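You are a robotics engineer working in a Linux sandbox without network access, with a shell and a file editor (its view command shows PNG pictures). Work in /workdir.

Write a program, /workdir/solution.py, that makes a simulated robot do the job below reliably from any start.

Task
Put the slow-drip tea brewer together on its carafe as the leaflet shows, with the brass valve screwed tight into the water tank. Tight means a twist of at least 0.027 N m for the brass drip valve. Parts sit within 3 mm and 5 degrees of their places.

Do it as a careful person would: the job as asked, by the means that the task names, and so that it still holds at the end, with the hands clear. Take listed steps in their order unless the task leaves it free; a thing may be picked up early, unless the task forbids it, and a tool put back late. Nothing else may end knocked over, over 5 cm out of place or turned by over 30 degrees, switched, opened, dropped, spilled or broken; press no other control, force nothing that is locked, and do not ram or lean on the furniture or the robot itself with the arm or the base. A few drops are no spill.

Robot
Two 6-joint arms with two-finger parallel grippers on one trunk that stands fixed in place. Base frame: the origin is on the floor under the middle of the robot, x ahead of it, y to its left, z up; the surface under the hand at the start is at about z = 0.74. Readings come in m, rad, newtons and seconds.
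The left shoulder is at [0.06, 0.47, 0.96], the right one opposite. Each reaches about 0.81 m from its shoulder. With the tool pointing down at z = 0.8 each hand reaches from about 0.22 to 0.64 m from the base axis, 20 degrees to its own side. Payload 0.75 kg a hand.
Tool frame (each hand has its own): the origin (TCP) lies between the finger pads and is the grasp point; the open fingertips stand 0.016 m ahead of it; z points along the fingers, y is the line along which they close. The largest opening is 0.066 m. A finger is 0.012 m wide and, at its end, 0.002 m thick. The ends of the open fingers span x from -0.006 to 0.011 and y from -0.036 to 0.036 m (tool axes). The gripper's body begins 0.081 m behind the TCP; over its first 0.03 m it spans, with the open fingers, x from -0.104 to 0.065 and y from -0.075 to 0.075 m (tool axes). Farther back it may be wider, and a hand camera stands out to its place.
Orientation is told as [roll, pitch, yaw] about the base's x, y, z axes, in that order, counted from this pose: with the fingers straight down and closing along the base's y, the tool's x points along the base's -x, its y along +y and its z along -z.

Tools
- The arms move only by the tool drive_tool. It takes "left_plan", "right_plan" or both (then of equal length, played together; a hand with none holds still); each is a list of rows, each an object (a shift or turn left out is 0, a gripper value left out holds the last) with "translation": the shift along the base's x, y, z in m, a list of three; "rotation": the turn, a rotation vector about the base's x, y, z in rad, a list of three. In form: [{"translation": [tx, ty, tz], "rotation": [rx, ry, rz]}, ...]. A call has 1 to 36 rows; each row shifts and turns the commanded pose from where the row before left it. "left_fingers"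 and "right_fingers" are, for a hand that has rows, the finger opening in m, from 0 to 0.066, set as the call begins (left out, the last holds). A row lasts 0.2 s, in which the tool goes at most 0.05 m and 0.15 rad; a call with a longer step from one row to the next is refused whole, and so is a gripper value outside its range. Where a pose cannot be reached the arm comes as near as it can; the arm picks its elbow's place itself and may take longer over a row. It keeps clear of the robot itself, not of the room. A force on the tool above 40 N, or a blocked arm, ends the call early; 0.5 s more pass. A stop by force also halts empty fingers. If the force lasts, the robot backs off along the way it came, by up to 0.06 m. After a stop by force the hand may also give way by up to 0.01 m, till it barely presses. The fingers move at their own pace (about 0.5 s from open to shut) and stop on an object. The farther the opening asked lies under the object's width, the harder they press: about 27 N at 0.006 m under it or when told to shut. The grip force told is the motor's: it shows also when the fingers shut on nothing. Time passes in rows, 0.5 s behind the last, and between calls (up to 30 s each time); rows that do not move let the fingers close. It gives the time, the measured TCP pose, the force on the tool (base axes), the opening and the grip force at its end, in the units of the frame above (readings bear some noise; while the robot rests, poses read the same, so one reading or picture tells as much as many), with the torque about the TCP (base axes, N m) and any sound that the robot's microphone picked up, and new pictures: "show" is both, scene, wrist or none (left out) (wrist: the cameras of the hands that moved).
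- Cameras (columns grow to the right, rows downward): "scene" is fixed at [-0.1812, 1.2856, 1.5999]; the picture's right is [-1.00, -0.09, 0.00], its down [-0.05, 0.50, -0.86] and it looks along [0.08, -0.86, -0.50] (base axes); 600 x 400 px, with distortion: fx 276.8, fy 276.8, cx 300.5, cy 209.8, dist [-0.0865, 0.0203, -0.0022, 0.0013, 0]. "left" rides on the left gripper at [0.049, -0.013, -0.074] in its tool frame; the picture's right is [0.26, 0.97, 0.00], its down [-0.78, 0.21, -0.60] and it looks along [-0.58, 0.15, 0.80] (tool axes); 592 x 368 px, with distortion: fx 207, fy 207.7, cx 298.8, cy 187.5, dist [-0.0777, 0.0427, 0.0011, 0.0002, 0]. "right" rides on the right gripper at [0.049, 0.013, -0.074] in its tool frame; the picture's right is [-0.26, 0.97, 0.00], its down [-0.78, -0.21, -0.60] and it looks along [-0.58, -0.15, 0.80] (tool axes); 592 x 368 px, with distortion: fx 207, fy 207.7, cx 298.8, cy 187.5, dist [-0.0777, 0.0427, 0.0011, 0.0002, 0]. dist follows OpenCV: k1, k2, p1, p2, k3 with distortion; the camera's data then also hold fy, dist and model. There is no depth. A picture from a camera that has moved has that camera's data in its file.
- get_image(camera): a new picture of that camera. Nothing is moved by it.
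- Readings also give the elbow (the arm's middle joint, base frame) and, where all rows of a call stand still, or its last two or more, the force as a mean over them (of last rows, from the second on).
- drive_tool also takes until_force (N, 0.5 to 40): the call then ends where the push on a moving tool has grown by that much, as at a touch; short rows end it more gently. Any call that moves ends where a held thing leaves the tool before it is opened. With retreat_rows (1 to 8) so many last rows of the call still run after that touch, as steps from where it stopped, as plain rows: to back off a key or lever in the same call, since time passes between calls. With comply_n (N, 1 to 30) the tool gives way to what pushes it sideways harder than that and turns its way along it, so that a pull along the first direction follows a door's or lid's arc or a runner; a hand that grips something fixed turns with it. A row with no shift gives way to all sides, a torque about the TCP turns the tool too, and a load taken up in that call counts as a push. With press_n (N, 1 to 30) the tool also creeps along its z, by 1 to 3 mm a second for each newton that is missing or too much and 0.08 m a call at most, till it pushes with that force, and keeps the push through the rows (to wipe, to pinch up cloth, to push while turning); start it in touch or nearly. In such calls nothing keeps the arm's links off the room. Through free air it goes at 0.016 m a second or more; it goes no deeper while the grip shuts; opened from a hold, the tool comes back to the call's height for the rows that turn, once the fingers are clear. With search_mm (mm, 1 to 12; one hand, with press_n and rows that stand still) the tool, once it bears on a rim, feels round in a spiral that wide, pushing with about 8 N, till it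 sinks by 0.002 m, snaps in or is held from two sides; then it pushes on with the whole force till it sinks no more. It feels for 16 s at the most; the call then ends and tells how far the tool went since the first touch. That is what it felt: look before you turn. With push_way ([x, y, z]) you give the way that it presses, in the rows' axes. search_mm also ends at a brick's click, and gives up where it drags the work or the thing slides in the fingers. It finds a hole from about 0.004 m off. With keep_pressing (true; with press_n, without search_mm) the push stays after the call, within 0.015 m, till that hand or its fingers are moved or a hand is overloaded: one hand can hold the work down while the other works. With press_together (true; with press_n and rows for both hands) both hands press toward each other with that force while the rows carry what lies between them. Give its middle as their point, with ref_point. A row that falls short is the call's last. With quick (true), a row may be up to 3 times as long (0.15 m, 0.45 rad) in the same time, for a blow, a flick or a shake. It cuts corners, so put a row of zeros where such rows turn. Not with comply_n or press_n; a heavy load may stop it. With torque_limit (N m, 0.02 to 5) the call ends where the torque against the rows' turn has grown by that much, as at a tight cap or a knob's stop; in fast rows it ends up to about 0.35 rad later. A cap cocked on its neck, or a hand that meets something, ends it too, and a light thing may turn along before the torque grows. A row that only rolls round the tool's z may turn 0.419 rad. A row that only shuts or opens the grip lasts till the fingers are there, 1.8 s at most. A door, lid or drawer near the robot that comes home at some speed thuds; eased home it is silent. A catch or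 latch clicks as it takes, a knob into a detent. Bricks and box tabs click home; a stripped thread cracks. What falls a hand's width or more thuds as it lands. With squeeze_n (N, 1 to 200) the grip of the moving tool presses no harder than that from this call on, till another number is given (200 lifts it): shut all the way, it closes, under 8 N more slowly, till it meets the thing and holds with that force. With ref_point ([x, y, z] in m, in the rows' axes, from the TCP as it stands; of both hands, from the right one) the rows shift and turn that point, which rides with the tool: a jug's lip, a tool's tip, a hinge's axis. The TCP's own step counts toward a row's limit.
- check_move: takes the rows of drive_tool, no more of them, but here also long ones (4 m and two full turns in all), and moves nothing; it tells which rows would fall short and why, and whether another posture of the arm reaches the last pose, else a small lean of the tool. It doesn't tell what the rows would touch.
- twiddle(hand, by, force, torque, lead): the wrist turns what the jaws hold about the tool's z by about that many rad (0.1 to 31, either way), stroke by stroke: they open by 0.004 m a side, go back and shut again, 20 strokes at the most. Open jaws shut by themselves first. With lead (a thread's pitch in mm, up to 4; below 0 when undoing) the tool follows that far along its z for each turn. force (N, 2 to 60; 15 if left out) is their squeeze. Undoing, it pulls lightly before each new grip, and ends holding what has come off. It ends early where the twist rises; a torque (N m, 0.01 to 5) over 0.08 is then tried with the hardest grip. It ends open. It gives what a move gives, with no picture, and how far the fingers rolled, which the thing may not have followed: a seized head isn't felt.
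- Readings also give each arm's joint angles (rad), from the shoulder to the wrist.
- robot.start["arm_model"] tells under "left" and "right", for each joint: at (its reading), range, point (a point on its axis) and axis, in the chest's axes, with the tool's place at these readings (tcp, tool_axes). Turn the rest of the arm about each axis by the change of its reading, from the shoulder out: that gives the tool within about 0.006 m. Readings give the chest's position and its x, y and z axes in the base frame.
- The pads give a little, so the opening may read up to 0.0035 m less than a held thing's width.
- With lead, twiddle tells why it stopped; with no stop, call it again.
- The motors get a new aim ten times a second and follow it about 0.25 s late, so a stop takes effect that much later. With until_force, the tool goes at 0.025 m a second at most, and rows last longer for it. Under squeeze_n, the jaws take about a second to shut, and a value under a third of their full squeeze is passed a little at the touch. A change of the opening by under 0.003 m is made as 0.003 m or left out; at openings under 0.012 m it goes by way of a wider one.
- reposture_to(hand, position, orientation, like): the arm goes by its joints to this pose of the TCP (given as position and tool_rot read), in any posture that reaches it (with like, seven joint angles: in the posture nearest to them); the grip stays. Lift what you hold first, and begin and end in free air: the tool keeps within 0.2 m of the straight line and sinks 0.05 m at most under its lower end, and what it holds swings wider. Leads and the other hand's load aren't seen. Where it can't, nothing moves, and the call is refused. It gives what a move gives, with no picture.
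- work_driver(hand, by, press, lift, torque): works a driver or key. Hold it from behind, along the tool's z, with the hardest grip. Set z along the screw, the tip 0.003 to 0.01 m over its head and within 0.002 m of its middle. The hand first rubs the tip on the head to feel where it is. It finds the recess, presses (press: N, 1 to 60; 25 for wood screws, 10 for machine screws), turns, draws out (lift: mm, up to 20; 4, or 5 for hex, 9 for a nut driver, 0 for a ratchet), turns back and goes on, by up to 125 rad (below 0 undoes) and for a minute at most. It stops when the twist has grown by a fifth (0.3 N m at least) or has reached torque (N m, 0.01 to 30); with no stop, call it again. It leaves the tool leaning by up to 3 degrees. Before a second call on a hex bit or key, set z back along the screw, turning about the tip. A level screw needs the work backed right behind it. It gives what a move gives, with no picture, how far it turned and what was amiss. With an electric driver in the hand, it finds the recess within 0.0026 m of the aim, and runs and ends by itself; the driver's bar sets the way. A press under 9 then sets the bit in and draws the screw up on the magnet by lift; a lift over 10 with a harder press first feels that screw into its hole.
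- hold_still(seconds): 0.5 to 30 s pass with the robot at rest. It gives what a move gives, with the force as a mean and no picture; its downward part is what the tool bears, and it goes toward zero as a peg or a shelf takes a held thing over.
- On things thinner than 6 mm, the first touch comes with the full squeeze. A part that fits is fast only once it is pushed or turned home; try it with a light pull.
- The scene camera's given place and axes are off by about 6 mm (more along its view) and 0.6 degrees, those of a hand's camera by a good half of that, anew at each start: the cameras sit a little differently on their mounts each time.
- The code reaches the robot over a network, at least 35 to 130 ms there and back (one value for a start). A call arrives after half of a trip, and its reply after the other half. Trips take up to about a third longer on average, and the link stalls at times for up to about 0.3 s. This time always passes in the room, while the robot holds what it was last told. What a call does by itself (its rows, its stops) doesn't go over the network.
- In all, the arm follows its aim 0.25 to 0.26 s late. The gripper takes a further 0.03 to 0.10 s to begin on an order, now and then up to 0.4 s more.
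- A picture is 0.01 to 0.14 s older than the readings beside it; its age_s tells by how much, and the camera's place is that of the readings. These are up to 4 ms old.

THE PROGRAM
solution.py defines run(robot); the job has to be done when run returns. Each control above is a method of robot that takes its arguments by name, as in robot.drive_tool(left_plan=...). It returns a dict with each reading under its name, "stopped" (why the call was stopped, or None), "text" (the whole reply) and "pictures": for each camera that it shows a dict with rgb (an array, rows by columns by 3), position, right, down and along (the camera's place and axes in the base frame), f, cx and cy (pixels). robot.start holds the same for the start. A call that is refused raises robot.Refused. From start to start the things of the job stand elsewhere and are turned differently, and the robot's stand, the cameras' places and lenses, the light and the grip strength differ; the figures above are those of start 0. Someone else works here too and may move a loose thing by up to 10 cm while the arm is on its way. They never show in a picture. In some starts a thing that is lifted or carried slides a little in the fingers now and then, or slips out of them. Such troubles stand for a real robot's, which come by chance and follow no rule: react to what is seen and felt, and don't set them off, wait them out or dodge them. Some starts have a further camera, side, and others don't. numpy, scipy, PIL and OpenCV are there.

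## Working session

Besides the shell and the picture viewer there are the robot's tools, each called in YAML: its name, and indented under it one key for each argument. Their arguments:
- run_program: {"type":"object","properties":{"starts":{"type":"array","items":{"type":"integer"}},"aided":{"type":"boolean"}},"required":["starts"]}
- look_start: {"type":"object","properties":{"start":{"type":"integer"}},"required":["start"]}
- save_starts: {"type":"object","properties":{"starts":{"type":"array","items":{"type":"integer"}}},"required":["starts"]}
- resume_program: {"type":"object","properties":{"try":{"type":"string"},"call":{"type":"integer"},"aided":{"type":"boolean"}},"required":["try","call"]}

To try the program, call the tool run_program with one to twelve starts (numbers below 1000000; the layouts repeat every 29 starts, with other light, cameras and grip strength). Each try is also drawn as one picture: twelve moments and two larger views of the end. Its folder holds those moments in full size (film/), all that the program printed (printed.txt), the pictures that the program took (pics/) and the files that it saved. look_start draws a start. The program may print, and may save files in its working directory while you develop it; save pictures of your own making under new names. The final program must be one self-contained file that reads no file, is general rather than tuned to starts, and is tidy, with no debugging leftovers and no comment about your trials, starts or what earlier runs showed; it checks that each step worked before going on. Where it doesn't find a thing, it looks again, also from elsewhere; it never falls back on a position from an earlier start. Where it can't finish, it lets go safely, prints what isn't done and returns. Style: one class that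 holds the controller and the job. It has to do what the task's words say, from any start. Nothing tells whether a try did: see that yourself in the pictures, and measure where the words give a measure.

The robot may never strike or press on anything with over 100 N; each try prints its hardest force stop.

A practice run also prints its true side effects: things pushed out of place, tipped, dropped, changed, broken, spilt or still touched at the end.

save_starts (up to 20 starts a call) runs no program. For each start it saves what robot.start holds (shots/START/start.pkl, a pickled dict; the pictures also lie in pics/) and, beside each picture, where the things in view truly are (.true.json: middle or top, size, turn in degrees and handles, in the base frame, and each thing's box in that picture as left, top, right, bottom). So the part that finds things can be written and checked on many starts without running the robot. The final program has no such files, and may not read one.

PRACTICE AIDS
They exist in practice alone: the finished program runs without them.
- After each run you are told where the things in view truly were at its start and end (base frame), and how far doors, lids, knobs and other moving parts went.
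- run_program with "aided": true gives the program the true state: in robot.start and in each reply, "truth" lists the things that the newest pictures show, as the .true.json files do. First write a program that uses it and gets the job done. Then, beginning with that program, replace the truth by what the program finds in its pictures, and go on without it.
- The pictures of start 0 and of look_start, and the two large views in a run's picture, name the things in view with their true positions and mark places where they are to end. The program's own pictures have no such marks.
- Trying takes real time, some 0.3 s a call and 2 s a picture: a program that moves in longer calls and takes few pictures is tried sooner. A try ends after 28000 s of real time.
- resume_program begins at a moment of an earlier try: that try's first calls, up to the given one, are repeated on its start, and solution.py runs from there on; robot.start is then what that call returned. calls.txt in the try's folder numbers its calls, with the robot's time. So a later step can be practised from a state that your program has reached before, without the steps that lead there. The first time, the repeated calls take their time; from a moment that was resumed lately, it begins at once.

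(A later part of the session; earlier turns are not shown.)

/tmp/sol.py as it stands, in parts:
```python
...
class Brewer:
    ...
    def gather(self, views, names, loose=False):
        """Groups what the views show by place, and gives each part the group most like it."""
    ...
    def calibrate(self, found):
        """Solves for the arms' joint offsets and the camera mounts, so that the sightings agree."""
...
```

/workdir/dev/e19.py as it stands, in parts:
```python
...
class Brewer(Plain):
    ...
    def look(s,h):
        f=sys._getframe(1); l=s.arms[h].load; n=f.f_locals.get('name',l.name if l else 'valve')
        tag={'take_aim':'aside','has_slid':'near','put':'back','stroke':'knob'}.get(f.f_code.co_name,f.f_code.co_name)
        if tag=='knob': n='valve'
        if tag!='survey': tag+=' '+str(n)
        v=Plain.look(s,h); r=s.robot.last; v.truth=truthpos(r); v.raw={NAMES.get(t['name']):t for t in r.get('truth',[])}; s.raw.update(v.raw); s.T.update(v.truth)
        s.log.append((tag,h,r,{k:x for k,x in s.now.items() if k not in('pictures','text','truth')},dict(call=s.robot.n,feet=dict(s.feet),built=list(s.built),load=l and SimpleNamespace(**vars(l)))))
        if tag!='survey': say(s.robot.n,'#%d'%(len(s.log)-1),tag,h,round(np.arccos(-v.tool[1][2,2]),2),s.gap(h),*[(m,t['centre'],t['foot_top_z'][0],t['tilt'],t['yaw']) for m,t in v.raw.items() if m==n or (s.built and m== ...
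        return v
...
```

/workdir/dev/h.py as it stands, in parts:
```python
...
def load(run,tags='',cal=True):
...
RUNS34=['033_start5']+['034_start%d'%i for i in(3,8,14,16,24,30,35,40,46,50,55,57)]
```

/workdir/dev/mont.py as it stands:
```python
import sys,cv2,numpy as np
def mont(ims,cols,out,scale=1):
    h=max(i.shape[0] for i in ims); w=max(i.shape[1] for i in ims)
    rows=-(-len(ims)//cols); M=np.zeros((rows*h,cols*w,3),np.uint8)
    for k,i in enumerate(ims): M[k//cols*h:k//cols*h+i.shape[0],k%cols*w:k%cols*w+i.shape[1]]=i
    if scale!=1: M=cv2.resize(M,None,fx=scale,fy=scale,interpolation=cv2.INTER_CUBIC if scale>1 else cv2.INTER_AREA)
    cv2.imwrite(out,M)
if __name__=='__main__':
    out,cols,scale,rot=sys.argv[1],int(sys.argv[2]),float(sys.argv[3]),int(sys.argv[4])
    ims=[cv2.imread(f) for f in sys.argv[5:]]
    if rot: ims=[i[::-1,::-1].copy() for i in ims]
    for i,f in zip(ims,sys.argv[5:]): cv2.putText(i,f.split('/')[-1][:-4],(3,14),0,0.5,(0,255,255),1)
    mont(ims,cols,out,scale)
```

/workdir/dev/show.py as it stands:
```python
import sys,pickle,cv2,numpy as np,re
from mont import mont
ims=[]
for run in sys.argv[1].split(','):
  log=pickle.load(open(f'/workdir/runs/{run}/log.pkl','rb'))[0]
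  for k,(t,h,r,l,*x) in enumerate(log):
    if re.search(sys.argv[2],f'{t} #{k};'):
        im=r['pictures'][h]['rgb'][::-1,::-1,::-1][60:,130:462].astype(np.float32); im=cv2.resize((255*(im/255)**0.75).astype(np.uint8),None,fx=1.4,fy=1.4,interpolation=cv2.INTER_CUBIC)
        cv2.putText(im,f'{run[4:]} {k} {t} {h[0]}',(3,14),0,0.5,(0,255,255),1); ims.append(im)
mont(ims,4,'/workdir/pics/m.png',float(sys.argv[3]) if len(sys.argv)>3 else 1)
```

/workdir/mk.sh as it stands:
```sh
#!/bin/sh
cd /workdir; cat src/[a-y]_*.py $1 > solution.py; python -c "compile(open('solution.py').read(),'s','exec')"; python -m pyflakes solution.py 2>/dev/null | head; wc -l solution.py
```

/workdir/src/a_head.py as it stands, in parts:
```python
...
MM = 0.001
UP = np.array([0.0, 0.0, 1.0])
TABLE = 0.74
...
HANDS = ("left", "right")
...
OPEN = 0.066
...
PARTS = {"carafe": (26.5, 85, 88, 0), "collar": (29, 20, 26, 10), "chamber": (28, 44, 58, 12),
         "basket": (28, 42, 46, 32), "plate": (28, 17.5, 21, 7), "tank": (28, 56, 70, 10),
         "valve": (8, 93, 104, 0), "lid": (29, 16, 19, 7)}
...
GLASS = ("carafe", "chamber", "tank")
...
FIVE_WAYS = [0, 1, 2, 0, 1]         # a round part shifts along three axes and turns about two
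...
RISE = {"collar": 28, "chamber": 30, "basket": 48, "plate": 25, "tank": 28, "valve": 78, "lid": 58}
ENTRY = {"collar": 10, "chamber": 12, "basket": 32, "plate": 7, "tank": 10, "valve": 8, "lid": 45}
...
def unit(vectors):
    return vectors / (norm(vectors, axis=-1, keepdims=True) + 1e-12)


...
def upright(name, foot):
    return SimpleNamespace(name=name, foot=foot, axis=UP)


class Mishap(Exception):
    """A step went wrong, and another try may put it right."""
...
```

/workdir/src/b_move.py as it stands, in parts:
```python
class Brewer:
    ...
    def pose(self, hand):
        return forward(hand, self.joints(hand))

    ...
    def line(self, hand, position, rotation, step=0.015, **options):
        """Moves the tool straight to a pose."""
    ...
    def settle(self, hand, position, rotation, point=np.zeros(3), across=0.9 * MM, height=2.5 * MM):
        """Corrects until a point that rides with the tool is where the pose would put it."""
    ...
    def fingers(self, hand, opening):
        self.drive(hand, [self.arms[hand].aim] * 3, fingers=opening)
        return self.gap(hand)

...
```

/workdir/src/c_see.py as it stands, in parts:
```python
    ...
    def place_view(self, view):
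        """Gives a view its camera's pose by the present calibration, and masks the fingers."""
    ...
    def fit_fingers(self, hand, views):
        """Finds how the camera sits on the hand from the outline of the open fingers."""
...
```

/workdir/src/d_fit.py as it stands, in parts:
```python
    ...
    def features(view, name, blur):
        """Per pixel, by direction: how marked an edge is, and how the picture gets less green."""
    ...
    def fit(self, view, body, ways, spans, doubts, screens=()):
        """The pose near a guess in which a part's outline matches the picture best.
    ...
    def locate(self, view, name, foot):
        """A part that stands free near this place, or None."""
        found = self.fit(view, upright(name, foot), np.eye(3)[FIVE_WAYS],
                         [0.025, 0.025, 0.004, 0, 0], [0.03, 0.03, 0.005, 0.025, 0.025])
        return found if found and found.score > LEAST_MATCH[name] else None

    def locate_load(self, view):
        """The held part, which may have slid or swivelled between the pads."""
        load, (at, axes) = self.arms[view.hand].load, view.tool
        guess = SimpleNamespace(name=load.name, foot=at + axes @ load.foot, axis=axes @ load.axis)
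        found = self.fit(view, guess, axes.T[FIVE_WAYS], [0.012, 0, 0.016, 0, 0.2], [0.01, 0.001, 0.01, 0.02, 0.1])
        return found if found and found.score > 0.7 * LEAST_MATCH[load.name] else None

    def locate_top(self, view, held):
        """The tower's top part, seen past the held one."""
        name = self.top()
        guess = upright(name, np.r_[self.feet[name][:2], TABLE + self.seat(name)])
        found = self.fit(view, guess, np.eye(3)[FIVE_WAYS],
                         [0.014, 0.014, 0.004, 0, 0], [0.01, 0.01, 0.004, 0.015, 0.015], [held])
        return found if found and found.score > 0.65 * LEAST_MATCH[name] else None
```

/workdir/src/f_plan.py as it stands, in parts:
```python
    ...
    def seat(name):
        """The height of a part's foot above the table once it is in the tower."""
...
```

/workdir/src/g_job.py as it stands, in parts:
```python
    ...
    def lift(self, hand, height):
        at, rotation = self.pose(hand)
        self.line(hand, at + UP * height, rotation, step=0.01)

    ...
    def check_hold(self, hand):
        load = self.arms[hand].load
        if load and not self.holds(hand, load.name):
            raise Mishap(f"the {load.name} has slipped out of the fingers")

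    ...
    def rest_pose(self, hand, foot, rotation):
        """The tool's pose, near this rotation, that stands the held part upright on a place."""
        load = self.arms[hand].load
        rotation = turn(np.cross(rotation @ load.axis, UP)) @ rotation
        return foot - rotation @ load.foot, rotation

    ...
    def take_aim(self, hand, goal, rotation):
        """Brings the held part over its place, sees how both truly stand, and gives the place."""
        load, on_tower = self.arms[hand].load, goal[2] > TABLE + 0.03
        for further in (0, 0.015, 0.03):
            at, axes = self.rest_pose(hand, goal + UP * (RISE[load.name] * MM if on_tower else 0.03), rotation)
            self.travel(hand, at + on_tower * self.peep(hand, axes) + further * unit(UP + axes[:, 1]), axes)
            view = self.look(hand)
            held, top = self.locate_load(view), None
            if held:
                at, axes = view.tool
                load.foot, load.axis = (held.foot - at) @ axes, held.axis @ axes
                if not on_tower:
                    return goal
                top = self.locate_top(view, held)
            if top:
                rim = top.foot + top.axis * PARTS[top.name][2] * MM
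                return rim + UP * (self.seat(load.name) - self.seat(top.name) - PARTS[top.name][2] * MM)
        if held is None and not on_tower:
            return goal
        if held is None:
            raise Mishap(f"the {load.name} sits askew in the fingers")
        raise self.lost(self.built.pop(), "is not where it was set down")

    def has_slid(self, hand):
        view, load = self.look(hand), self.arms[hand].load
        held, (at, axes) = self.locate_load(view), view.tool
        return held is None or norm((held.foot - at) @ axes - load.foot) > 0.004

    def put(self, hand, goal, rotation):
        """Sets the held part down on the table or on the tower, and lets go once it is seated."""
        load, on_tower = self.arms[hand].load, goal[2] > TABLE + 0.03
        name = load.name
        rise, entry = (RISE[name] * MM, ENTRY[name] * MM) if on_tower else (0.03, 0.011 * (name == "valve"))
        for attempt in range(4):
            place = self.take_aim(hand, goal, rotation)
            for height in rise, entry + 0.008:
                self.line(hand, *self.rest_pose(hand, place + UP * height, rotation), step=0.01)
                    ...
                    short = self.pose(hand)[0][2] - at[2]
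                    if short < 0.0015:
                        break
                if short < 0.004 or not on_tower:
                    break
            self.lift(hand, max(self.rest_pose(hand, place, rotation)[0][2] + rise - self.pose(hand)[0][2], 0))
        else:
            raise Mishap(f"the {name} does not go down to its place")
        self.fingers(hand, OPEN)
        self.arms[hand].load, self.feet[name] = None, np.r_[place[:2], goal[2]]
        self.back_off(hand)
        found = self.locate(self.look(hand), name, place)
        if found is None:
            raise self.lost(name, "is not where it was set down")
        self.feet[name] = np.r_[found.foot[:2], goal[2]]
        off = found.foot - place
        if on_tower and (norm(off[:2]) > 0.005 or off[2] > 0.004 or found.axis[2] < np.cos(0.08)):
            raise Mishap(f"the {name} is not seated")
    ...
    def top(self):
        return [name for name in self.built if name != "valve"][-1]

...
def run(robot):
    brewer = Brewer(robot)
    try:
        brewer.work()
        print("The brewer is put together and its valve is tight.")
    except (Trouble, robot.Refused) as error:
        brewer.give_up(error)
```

```bash
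cd /workdir; grep -n -A40 "pick valve" runs/038_start24/say.txt | cut -c1-200 | head -40; sed -n 355,372p runs/038_start24/calls.txt | cut -c1-200; cd dev; python show.py 038_start24 'valve' 0.9
```

```text
108:319 #69 pick valve left 0.0 0.0655 ('valve', [0.333, 0.158, 0.803], 0.751, 0, -112.0)
109-       locate valve ('0.97', array([ 4.4, -2.2,  1.1]), 'tilt 0.2')
110:322 #70 pick valve left 0.0 0.0655 ('valve', [0.333, 0.158, 0.803], 0.751, 0, -112.0)
111-       locate valve ('0.96', array([ 4.4, -2. ,  2.4]), 'tilt 0.4')
112-328 #71 aside valve left 0.01 0.0144 ('tank', [0.465, 0.3, 0.943], 0.908, 0, 21.0) ('valve', [0.465, 0.3, 1.042], 0.99, 0, -86.0)
113-       locate_load valve ('1.22', array([ 6.1, -3.1,  0.4]), 'tilt 0.6')
114-       locate_top tank ('0.62', array([ 7.6, -3.6, -5.6]), 'tilt 0.8')
115-332 #72 near valve left 0.01 0.0144 ('tank', [0.465, 0.3, 0.943], 0.908, 0, 21.0) ('valve', [0.466, 0.301, 0.978], 0.926, 0, -86.0)
116-       locate_load valve ('1.11', array([ 1.7, -2.8,  1.2]), 'tilt 1.5')
117-340 #73 aside valve left 0.01 0.0144 ('tank', [0.464, 0.299, 1.02], 0.983, 2, 22.0) ('valve', [0.465, 0.299, 1.043], 0.991, 2, -87.0)
118-       locate_load valve ('1.34', array([ 1.7, -2.6,  1.7]), 'tilt 2.6')
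119-       locate_top tank ('0.48', array([ 17.5,  -4.4, -73.5]), 'tilt 0.9')
120-344 #74 near valve left 0.04 0.0144 ('tank', [0.478, 0.3, 0.958], 0.922, 0, 22.0) ('valve', [0.478, 0.3, 0.981], 0.929, 0, -87.0)
121-       locate_load valve ('1.36', array([ 4.2, -3. ,  1. ]), 'tilt 0.4')
122-353 #75 aside valve left 0.04 0.0144 ('tank', [0.465, 0.301, 1.02], 0.984, 1, 23.0) ('valve', [0.465, 0.3, 1.044], 0.991, 1, -88.0)
123-       locate_load valve ('1.35', array([ 3.1, -2.5,  1.6]), 'tilt 1.6')
124-       locate_top tank ('0.49', array([ 19.3,  -5.3, -72.3]), 'tilt 1.3')
125-362 #76 aside valve left 0.07 0.0144 ('tank', [0.464, 0.302, 1.021], 0.985, 2, 23.0) ('valve', [0.464, 0.301, 1.045], 0.992, 2, -93.0)
126-       locate_load valve ('1.29', array([ 2.7, -1.7,  1.6]), 'tilt 2.3')
127-       locate_top tank ('0.44', array([ 14.2,  -3.2, -66.1]), 'tilt 0.6')
128-371 #77 back valve left 0.13 0.0655 ('tank', [0.523, 0.43, 0.028], -0.005, 90, -58.0) ('valve', [0.543, 0.442, 0.028], 0.018, 90, 121.0)
129-       locate valve ('0.39', array([ -92.9, -132.2,  906.8]), 'tilt 0.7')
130-374 #78 search valve left 0.29 0.0655 ('tank', [0.523, 0.43, 0.028], -0.005, 90, -58.0) ('valve', [0.543, 0.442, 0.028], 0.018, 90, 121.0)
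131-377 #79 search valve left 0.1 0.0655 ('tank', [0.523, 0.43, 0.028], -0.005, 90, -58.0) ('valve', [0.543, 0.442, 0.028], 0.018, 90, 121.0)
132-380 #80 search valve left 0.29 0.0655 ('tank', [0.523, 0.43, 0.028], -0.005, 90, -58.0) ('valve', [0.543, 0.442, 0.028], 0.018, 90, 121.0)
133-383 #81 search valve left 0.1 0.0655 ('tank', [0.523, 0.43, 0.028], -0.005, 90, -58.0) ('valve', [0.543, 0.442, 0.028], 0.018, 90, 121.0)
134-386 #82 search valve left 0.3 0.0655 ('tank', [0.523, 0.43, 0.028], -0.005, 90, -58.0) ('valve', [0.543, 0.442, 0.028], 0.018, 90, 121.0)
135-389 #83 search valve left 0.3 0.0655 ('tank', [0.523, 0.43, 0.028], -0.005, 90, -58.0) ('valve', [0.543, 0.442, 0.028], 0.018, 90, 121.0)
136-392 #84 search valve left 0.3 0.0655 ('tank', [0.523, 0.43, 0.028], -0.005, 90, -58.0) ('valve', [0.543, 0.442, 0.028], 0.018, 90, 121.0)
137-395 #85 search valve left 0.29 0.0655 ('tank', [0.523, 0.43, 0.028], -0.005, 90, -58.0) ('valve', [0.543, 0.442, 0.028], 0.018, 90, 121.0)
138-398 #86 search valve left 0.3 0.0655 ('tank', [0.523, 0.43, 0.028], -0.005, 90, -58.0) ('valve', [0.543, 0.442, 0.028], 0.018, 90, 121.0)
139-401 #87 search valve left 0.3 0.0655 ('tank', [0.523, 0.43, 0.028], -0.005, 90, -58.0) ('valve', [0.543, 0.442, 0.028], 0.018, 90, 121.0)
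140-404 #88 search valve left 0.3 0.0655 ('tank', [0.523, 0.43, 0.028], -0.005, 90, -58.0) ('valve', [0.543, 0.442, 0.028], 0.018, 90, 121.0)
141-407 #89 search valve left 0.3 0.0655 ('tank', [0.523, 0.43, 0.028], -0.005, 90, -58.0) ('valve', [0.543, 0.442, 0.028], 0.018, 90, 121.0)
142-410 #90 search valve left 0.15 0.0655 ('tank', [0.523, 0.43, 0.028], -0.005, 90, -58.0) ('valve', [0.543, 0.442, 0.028], 0.018, 90, 121.0)
143-413 #91 search valve left 0.3 0.0655 ('tank', [0.523, 0.43, 0.028], -0.005, 90, -58.0) ('valve', [0.543, 0.442, 0.028], 0.018, 90, 121.0)
355 489.3 s drive_tool
356 490.2 s drive_tool
357 491.6 s drive_tool
358 492.7 s drive_tool
359 495.1 s drive_tool
360 496.4 s drive_tool
361 497.2 s drive_tool
362 497.2 s get_image
363 498.6 s drive_tool
364 500.7 s drive_tool
365 501.5 s drive_tool
366 502.9 s drive_tool
367 504.1 s drive_tool
368 505.7 s drive_tool
369 507.6 s drive_tool
370 508.4 s drive_tool
371 508.4 s get_image
372 512.3 s drive_tool
```

View /workdir/pics/m.png

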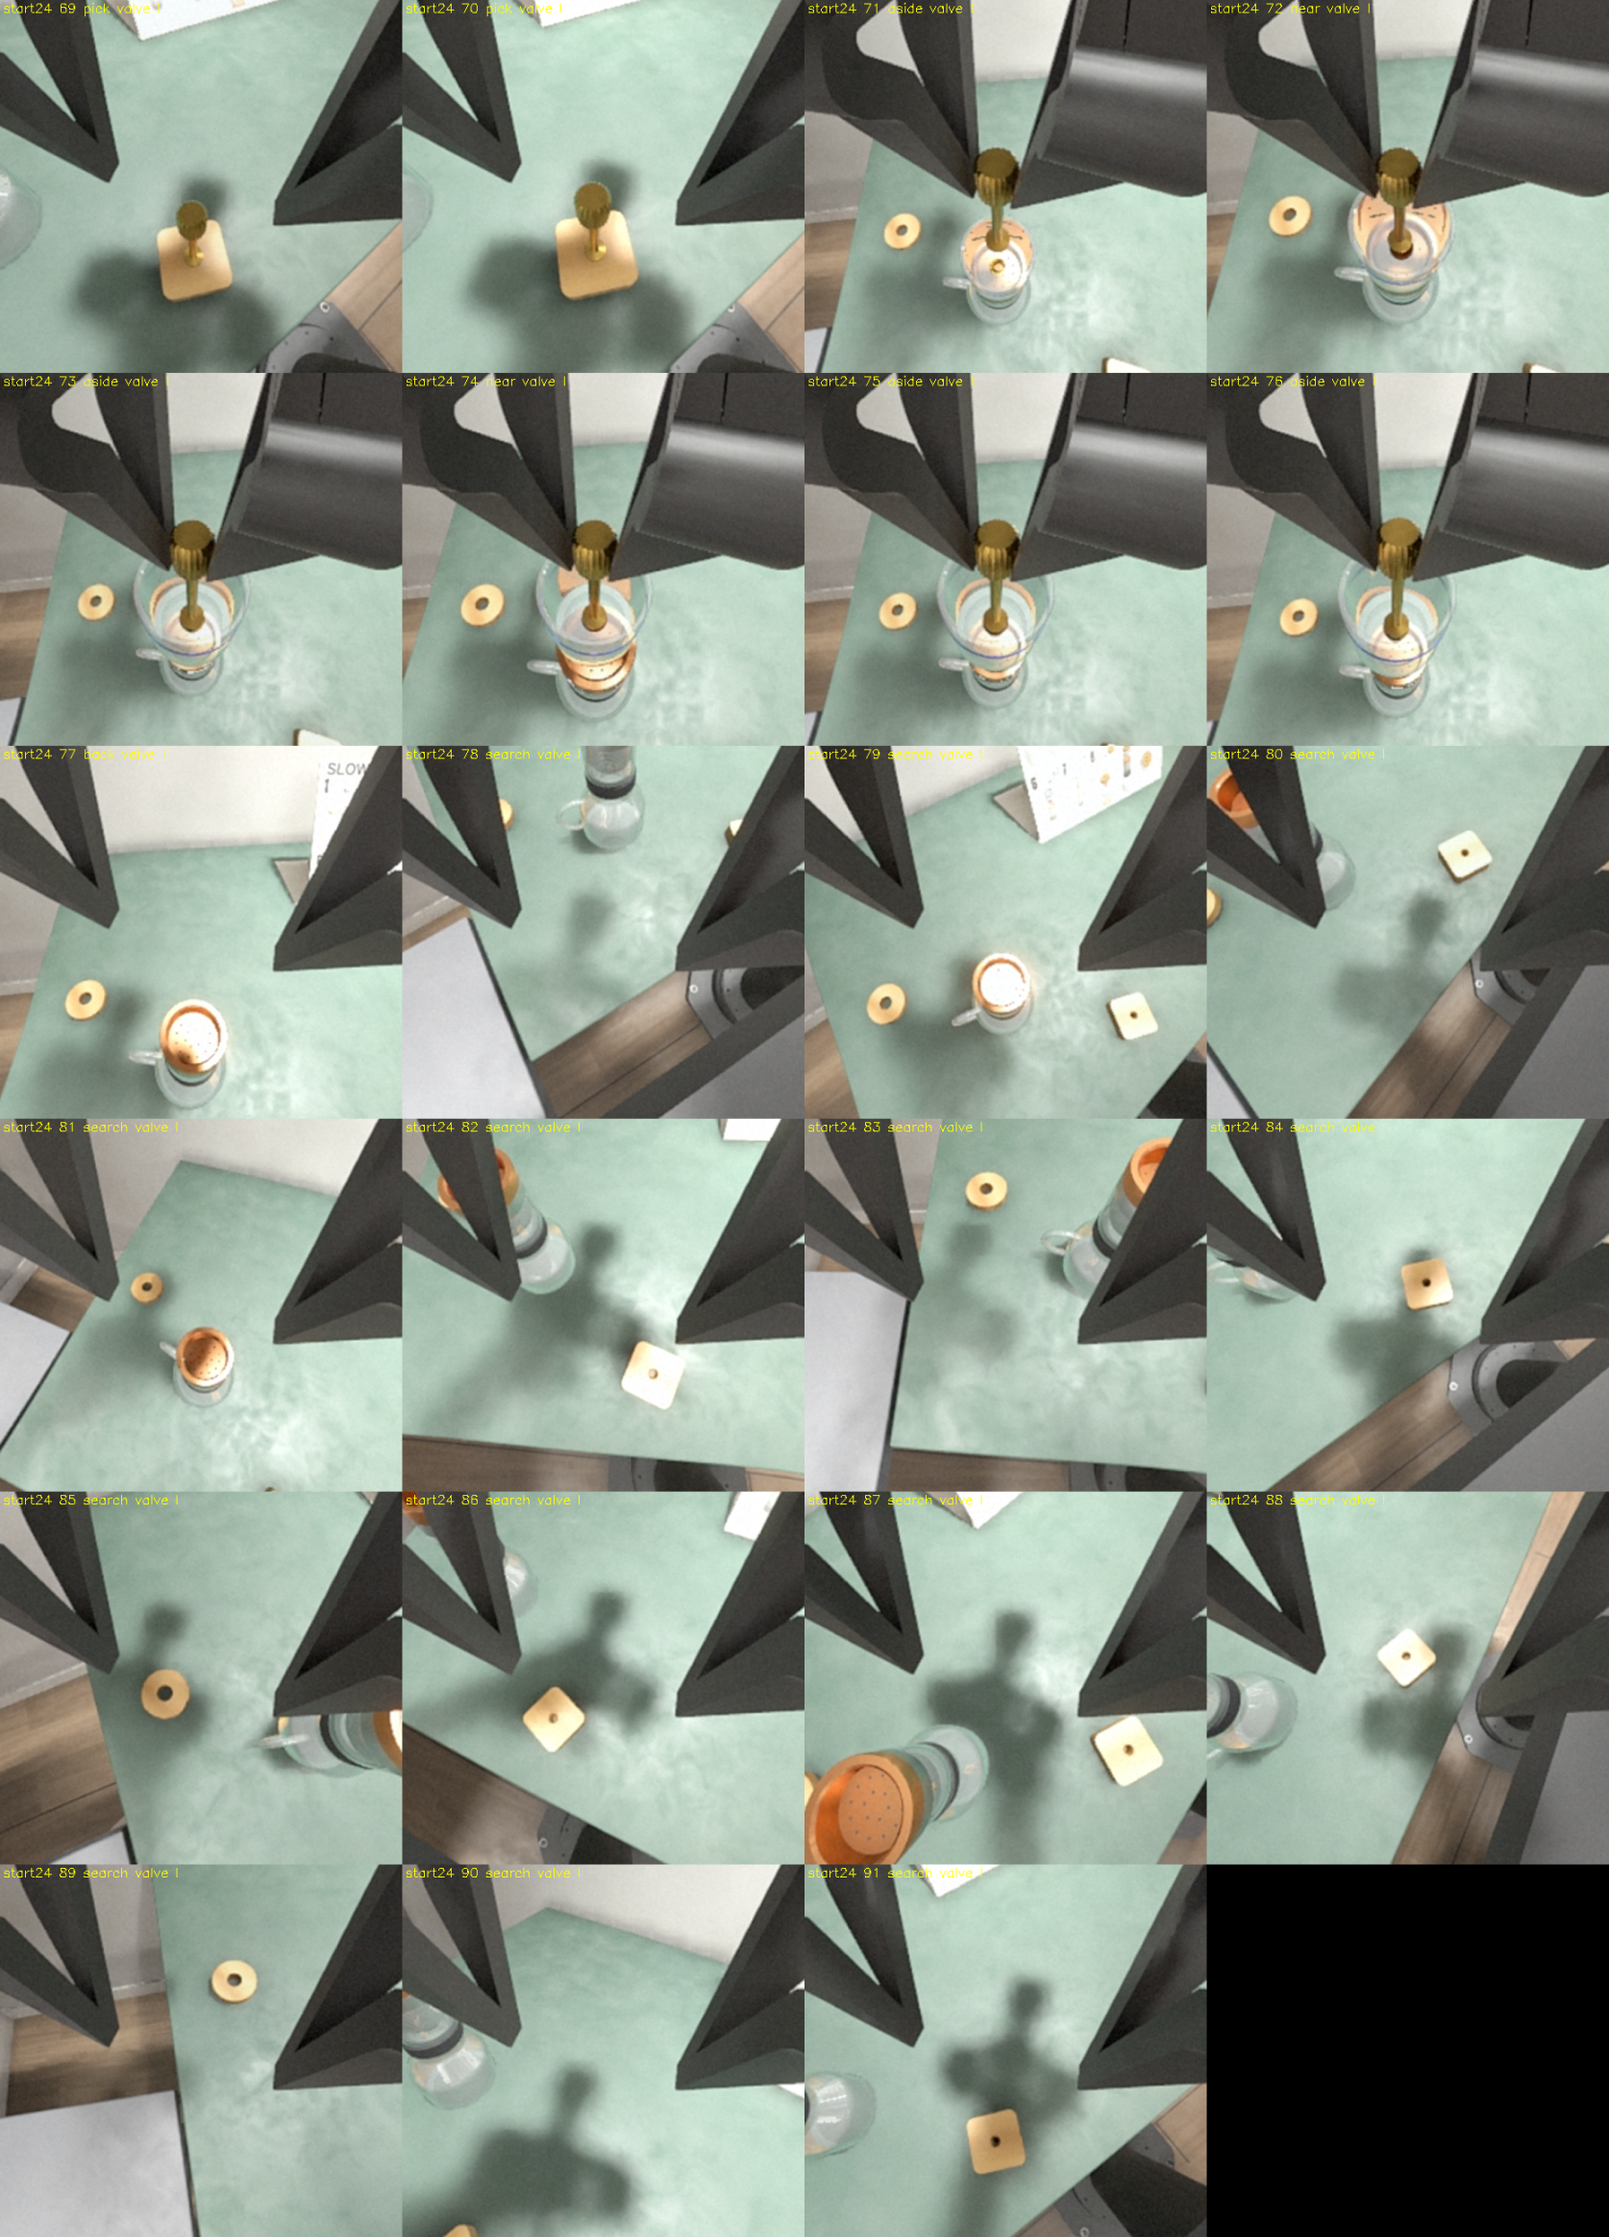

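```bash
cd /workdir/dev; cat > q5.py <<'E'
from h import *
from multiprocessing import Pool
def go(run):
    b,V=load(run,'^(aside|near|down|knob).*valve|^knob'); out=[]; rng=np.random.default_rng(0); held=None
    for v in V:
        if 'tank' not in v.truth or v.truth['tank'][2]>0.91: continue
        P,Q=v.tool; l=v.meta['load']; b.arms[v.hand].load=l; tag=v.tag.split()[0]
        if l and v.gap<0.01: continue
        if l:
            h=b.locate_load(v)
            if tag=='aside': rel=(h.foot-P)@Q
            foot=P+Q@rel
        else: h=b.locate(v,'valve',v.truth['valve']); foot=h.foot
        g=upright('tank',v.truth['tank']+rng.uniform(-0.003,0.003,3))
        t=b.fit(v,g,np.eye(3)[FIVE_WAYS],[0.012,0.012,0.006,0,0],[0.01,0.01,0.006,0.015,0.015])
        nut=t.foot+t.axis*0.0135; rim=t.foot+t.axis*0.07; y=Q[:,1]; x=unit(np.cross(y,UP)); L=lambda e:np.array([e@x,e@y,e[2]])*1e3
        d=v.truth['valve']-v.truth['tank']
        out.append((tag,t.score,*L(foot-nut+UP*0.0135-d),*L(foot-rim+UP*0.07-d),*L(h.foot-nut+UP*0.0135-d),*L(t.foot-v.truth['tank']),h.score)); v.features.clear()
    return out
if __name__=='__main__':
    cv2.setNumThreads(1)
    with Pool(2) as p: R=sum(p.map(go,RUNS34+['038_start8','038_start5','038_start24']),[])
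    for t in 'aside','near','down','knob':
        A=np.array([r[1:] for r in R if r[0]==t]); print(t,len(A),'score',A[:,0].min().round(2),A[:,-1].min().round(2))
        for i,n in enumerate(['nut','rim','own fit','abs']): print('   ',n,A[:,1+3*i:4+3*i].mean(0),A[:,1+3*i:4+3*i].std(0),abs(A[:,1+3*i:4+3*i]).max(0))
E
time OMP_NUM_THREADS=1 timeout 560 python q5.py
```

```text
aside 12 score 0.52 0.93
    nut [-1.9 -0.2  4.7] [1.3 0.7 1.6] [4.3 1.8 7.8]
    rim [-0.7  0.1  4.7] [0.7 0.7 1.6] [1.7 1.1 7.9]
    own fit [-1.9 -0.2  4.7] [1.3 0.7 1.6] [4.3 1.8 7.8]
    abs [ 4.8 -0.1 -6.1] [2.6 1.4 1.5] [8.5 2.4 9.1]
near 12 score 0.55 0.9
    nut [0.3 0.2 1. ] [1.1 0.8 1.8] [2.5 1.4 3.6]
    rim [0.6 0.3 1. ] [0.6 0.6 1.8] [1.5 1.5 3.6]
    own fit [-3.1 -0.6  1.4] [2.2 0.9 2.4] [7.1 1.9 4.8]
    abs [ 2.2 -0.7 -2.6] [2.2 1.2 1.9] [6.7 2.5 5.4]
down 9 score 0.61 1.09
    nut [ 1.   0.1 -0.5] [1.  0.9 1.5] [3.  1.7 2.5]
    rim [ 1.   0.3 -0.5] [0.9 0.9 1.5] [2.7 1.8 2.5]
    own fit [-1.1 -0.1  0. ] [0.7 0.3 1.5] [1.9 0.6 2.5]
    abs [ 1.3 -0.9 -1.3] [1.3 1.2 1.8] [4.1 3.  4.8]
knob 54 score 0.58 0.97
    nut [-1.4 -0.2  2.4] [0.7 0.2 0.9] [2.9 0.8 4.4]
    rim [-1.2 -0.1  2.4] [0.7 0.4 0.9] [2.7 0.8 4.5]
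    own fit [-1.4 -0.2  2.4] [0.7 0.2 0.9] [2.9 0.8 4.4]
    abs [ 0.5  1.1 -2. ] [2.1 2.2 1. ] [4.9 6.  3.9]
real	0m11.227s
user	0m15.474s
sys	0m1.166s
```

```bash
cd /workdir/dev; cat > q6.py <<'E'
from h import *
from multiprocessing import Pool
def go(run):
    b,V=load(run,'^survey|^aside',cal=run[:3]>'037'); S=[v for v in V if v.tag=='survey']; out=[]
    if run[:3]<'038':
        for h in HANDS: b.fit_fingers(h,[v for v in S if v.hand==h])
        for names,loose in ([n for n in PARTS if n not in GLASS],True),(list(PARTS),False): b.calibrate(b.gather(S,names,loose))
    for v in V:
        l=v.meta['load']; b.built=v.meta['built']
        if v.tag=='survey' or not b.built or v.gap<0.01: continue
        b.place_view(v); n=l.name; m=b.top(); P,Q=v.tool
        if m not in v.truth or norm(v.truth[m][:2]-v.truth[n][:2])>0.06 or abs(v.truth[m][2]-TABLE-b.seat(m))>0.002: continue
        b.arms[v.hand].load=l; h=b.locate_load(v); b.feet[m]=v.truth[m]+(h.foot-v.truth[n]); t=b.locate_top(v,h)
        if not t: print('no top',run,v.k); continue
        rim=t.foot+t.axis*PARTS[m][2]*MM; z0=TABLE+b.seat(m)+PARTS[m][2]*MM; ray=rim-v.position; y=Q[:,1]; x=unit(np.cross(y,UP)); L=lambda e:np.array([e@x,e@y,e[2]])*1e3
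        d=v.truth[n]-v.truth[m]-UP*PARTS[m][2]*MM
        out.append((n,t.score,h.score,*np.concatenate([L(h.foot-(rim+w*ray*(z0-rim[2])/ray[2])-d) for w in (0,0.5,1)]))); v.features.clear()
    return out
if __name__=='__main__':
    cv2.setNumThreads(1)
    with Pool(2) as p: R=sum(p.map(go,eval(sys.argv[1])),[])
    for n in list(PARTS)[1:]:
        A=np.array([r[1:] for r in R if r[0]==n]); print(n,len(A),'score',A[:,0].min().round(2),A[:,1].min().round(2),*['| %s %s'%(A[:,2+3*i:5+3*i].mean(0),A[:,2+3*i:5+3*i].std(0)) for i in range(3)])
E
time OMP_NUM_THREADS=1 timeout 560 python q6.py "RUNS34+['038_start8','038_start5','038_start24']"
```

```text
collar 15 score 0.6 0.99 | [-0.   0.   0.3] [0.9 0.5 1.5] | [-0.1  0.   0.3] [1.  0.5 0.9] | [-0.2  0.   0.3] [1.1 0.6 0.8]
chamber 15 score 0.57 0.49 | [ 0.6  0.2 -0.1] [0.4 0.4 0.3] | [0.4 0.1 0.2] [0.5 0.4 0.4] | [0.3 0.1 0.5] [0.7 0.4 0.7]
basket 15 score 0.86 0.79 | [-0.5 -0.2  0.5] [0.7 0.6 0.5] | [-0.5 -0.2  0.4] [0.8 0.6 0.5] | [-0.4 -0.1  0.2] [0.9 0.6 0.7]
plate 18 score 0.73 0.96 | [0.2 0.2 0.1] [0.5 0.4 0.4] | [ 0.4  0.2 -0.3] [0.5 0.4 0.5] | [ 0.5  0.2 -0.6] [0.6 0.4 0.7]
tank 13 score 0.4 0.69 | [0.1 0.3 1. ] [0.6 0.4 0.4] | [0.4 0.2 0.4] [0.7 0.4 0.5] | [ 0.8  0.2 -0.1] [0.8 0.4 0.8]
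valve 12 score 0.61 0.93 | [-0.4  0.2  3.9] [0.6 0.7 1.6] | [0.3 0.4 1.3] [0.6 0.6 1.3] | [ 0.9  0.6 -1.3] [0.6 0.6 1.4]
lid 10 score 0.64 1.2 | [-0.3 -0.1  2. ] [0.4 0.5 1.1] | [-0.2  0.   0.8] [0.4 0.5 0.9] | [-0.1  0.1 -0.3] [0.4 0.5 0.6]
real	2m54.173s
user	4m39.732s
sys	0m1.653s
```

```bash
cd /workdir; python - <<'E'
s=open('src/g_job.py').read()
s=s.replace('''                rim = top.foot + top.axis * PARTS[top.name][2] * MM
                return rim + UP * (self.seat(load.name) - self.seat(top.name) - PARTS[top.name][2] * MM)
''','''                # One view tells a distance poorly, so the rim's known height weighs in.
                height = TABLE + self.seat(top.name) + PARTS[top.name][2] * MM
                ray = top.foot + top.axis * PARTS[top.name][2] * MM - view.position
                rim = view.position + ray * (0.35 + 0.65 * (height - view.position[2]) / ray[2])
                return rim + UP * (goal[2] - height)
''')
i=s.index("    def put("); j=s.index("        self.fingers(hand, OPEN)\n        self.arms[hand].load, self.feet[name] = None")
s=s[:i]+'''    def lower(self, hand, place, rotation, height):
        """Lets the held part down from this height over a place; tells whether it got there."""
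        self.settle(hand, *self.rest_pose(hand, place + UP * height, rotation), self.arms[hand].load.foot)
        at, axes = self.rest_pose(hand, place, rotation)
        for beyond in 0, 0.0025:
            self.line(hand, at - UP * beyond, axes, step=0.004, learn=False)
            self.check_hold(hand)
            short = self.pose(hand)[0][2] - at[2]
            if short < 0.0015:
                break
        return short < 0.004

    def thread(self, hand, place, rotation):
        """Feels for the nut with the valve's tip. Once in, it is fast, so it barely rises between tries."""
        for nudge in (0, 0), (1, 0), (-1, 0), (0, 1), (0, -1):
            self.lower(hand, place + 0.0015 * rotation[:, :2] @ nudge, rotation, 0.012)
            view = self.look(hand)
            valve, tank = self.locate_load(view), self.locate(view, "tank", self.feet["tank"])
            at, axes = view.tool
            foot = valve.foot if valve else at + axes @ self.arms[hand].load.foot
            seat = tank.foot[2] + self.seat("valve") - self.seat("tank") if tank else place[2]
            if foot[2] - (seat + place[2]) / 2 < 0.004:
                return True
        return False

    def put(self, hand, goal, rotation):
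        """Sets the held part down on the table or on the tower, and lets go once it is seated."""
        name, on_tower = self.arms[hand].load.name, goal[2] > TABLE + 0.03
        rise, entry = (RISE[name] * MM, ENTRY[name] * MM) if on_tower else (0.03, 0.011 * (name == "valve"))
        for attempt in range(4):
            place = self.take_aim(hand, goal, rotation)
            for height in rise, entry + 0.008:
                self.line(hand, *self.rest_pose(hand, place + UP * height, rotation), step=0.01)
                self.check_hold(hand)
            if name == "valve" and on_tower:
                down = self.thread(hand, place, rotation)
            elif attempt < 2 and self.has_slid(hand):
                down = False
            else:
                down = self.lower(hand, place - UP * 0.002 * (not on_tower), rotation, entry + 0.005) or not on_tower
            if down:
                break
            self.lift(hand, self.rest_pose(hand, place, rotation)[0][2] + rise - self.pose(hand)[0][2])
        else:
            raise Mishap(f"the {name} does not go down to its place")
'''+s[j:]
open('src/g_job.py','w').write(s)
s=open('dev/e19.py').read()
s=s.replace("'stroke':'knob'}","'stroke':'knob','thread':'down'}")
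open('dev/e19.py','w').write(s)
E
./mk.sh dev/e19.py
```

```text
1331 solution.py
```

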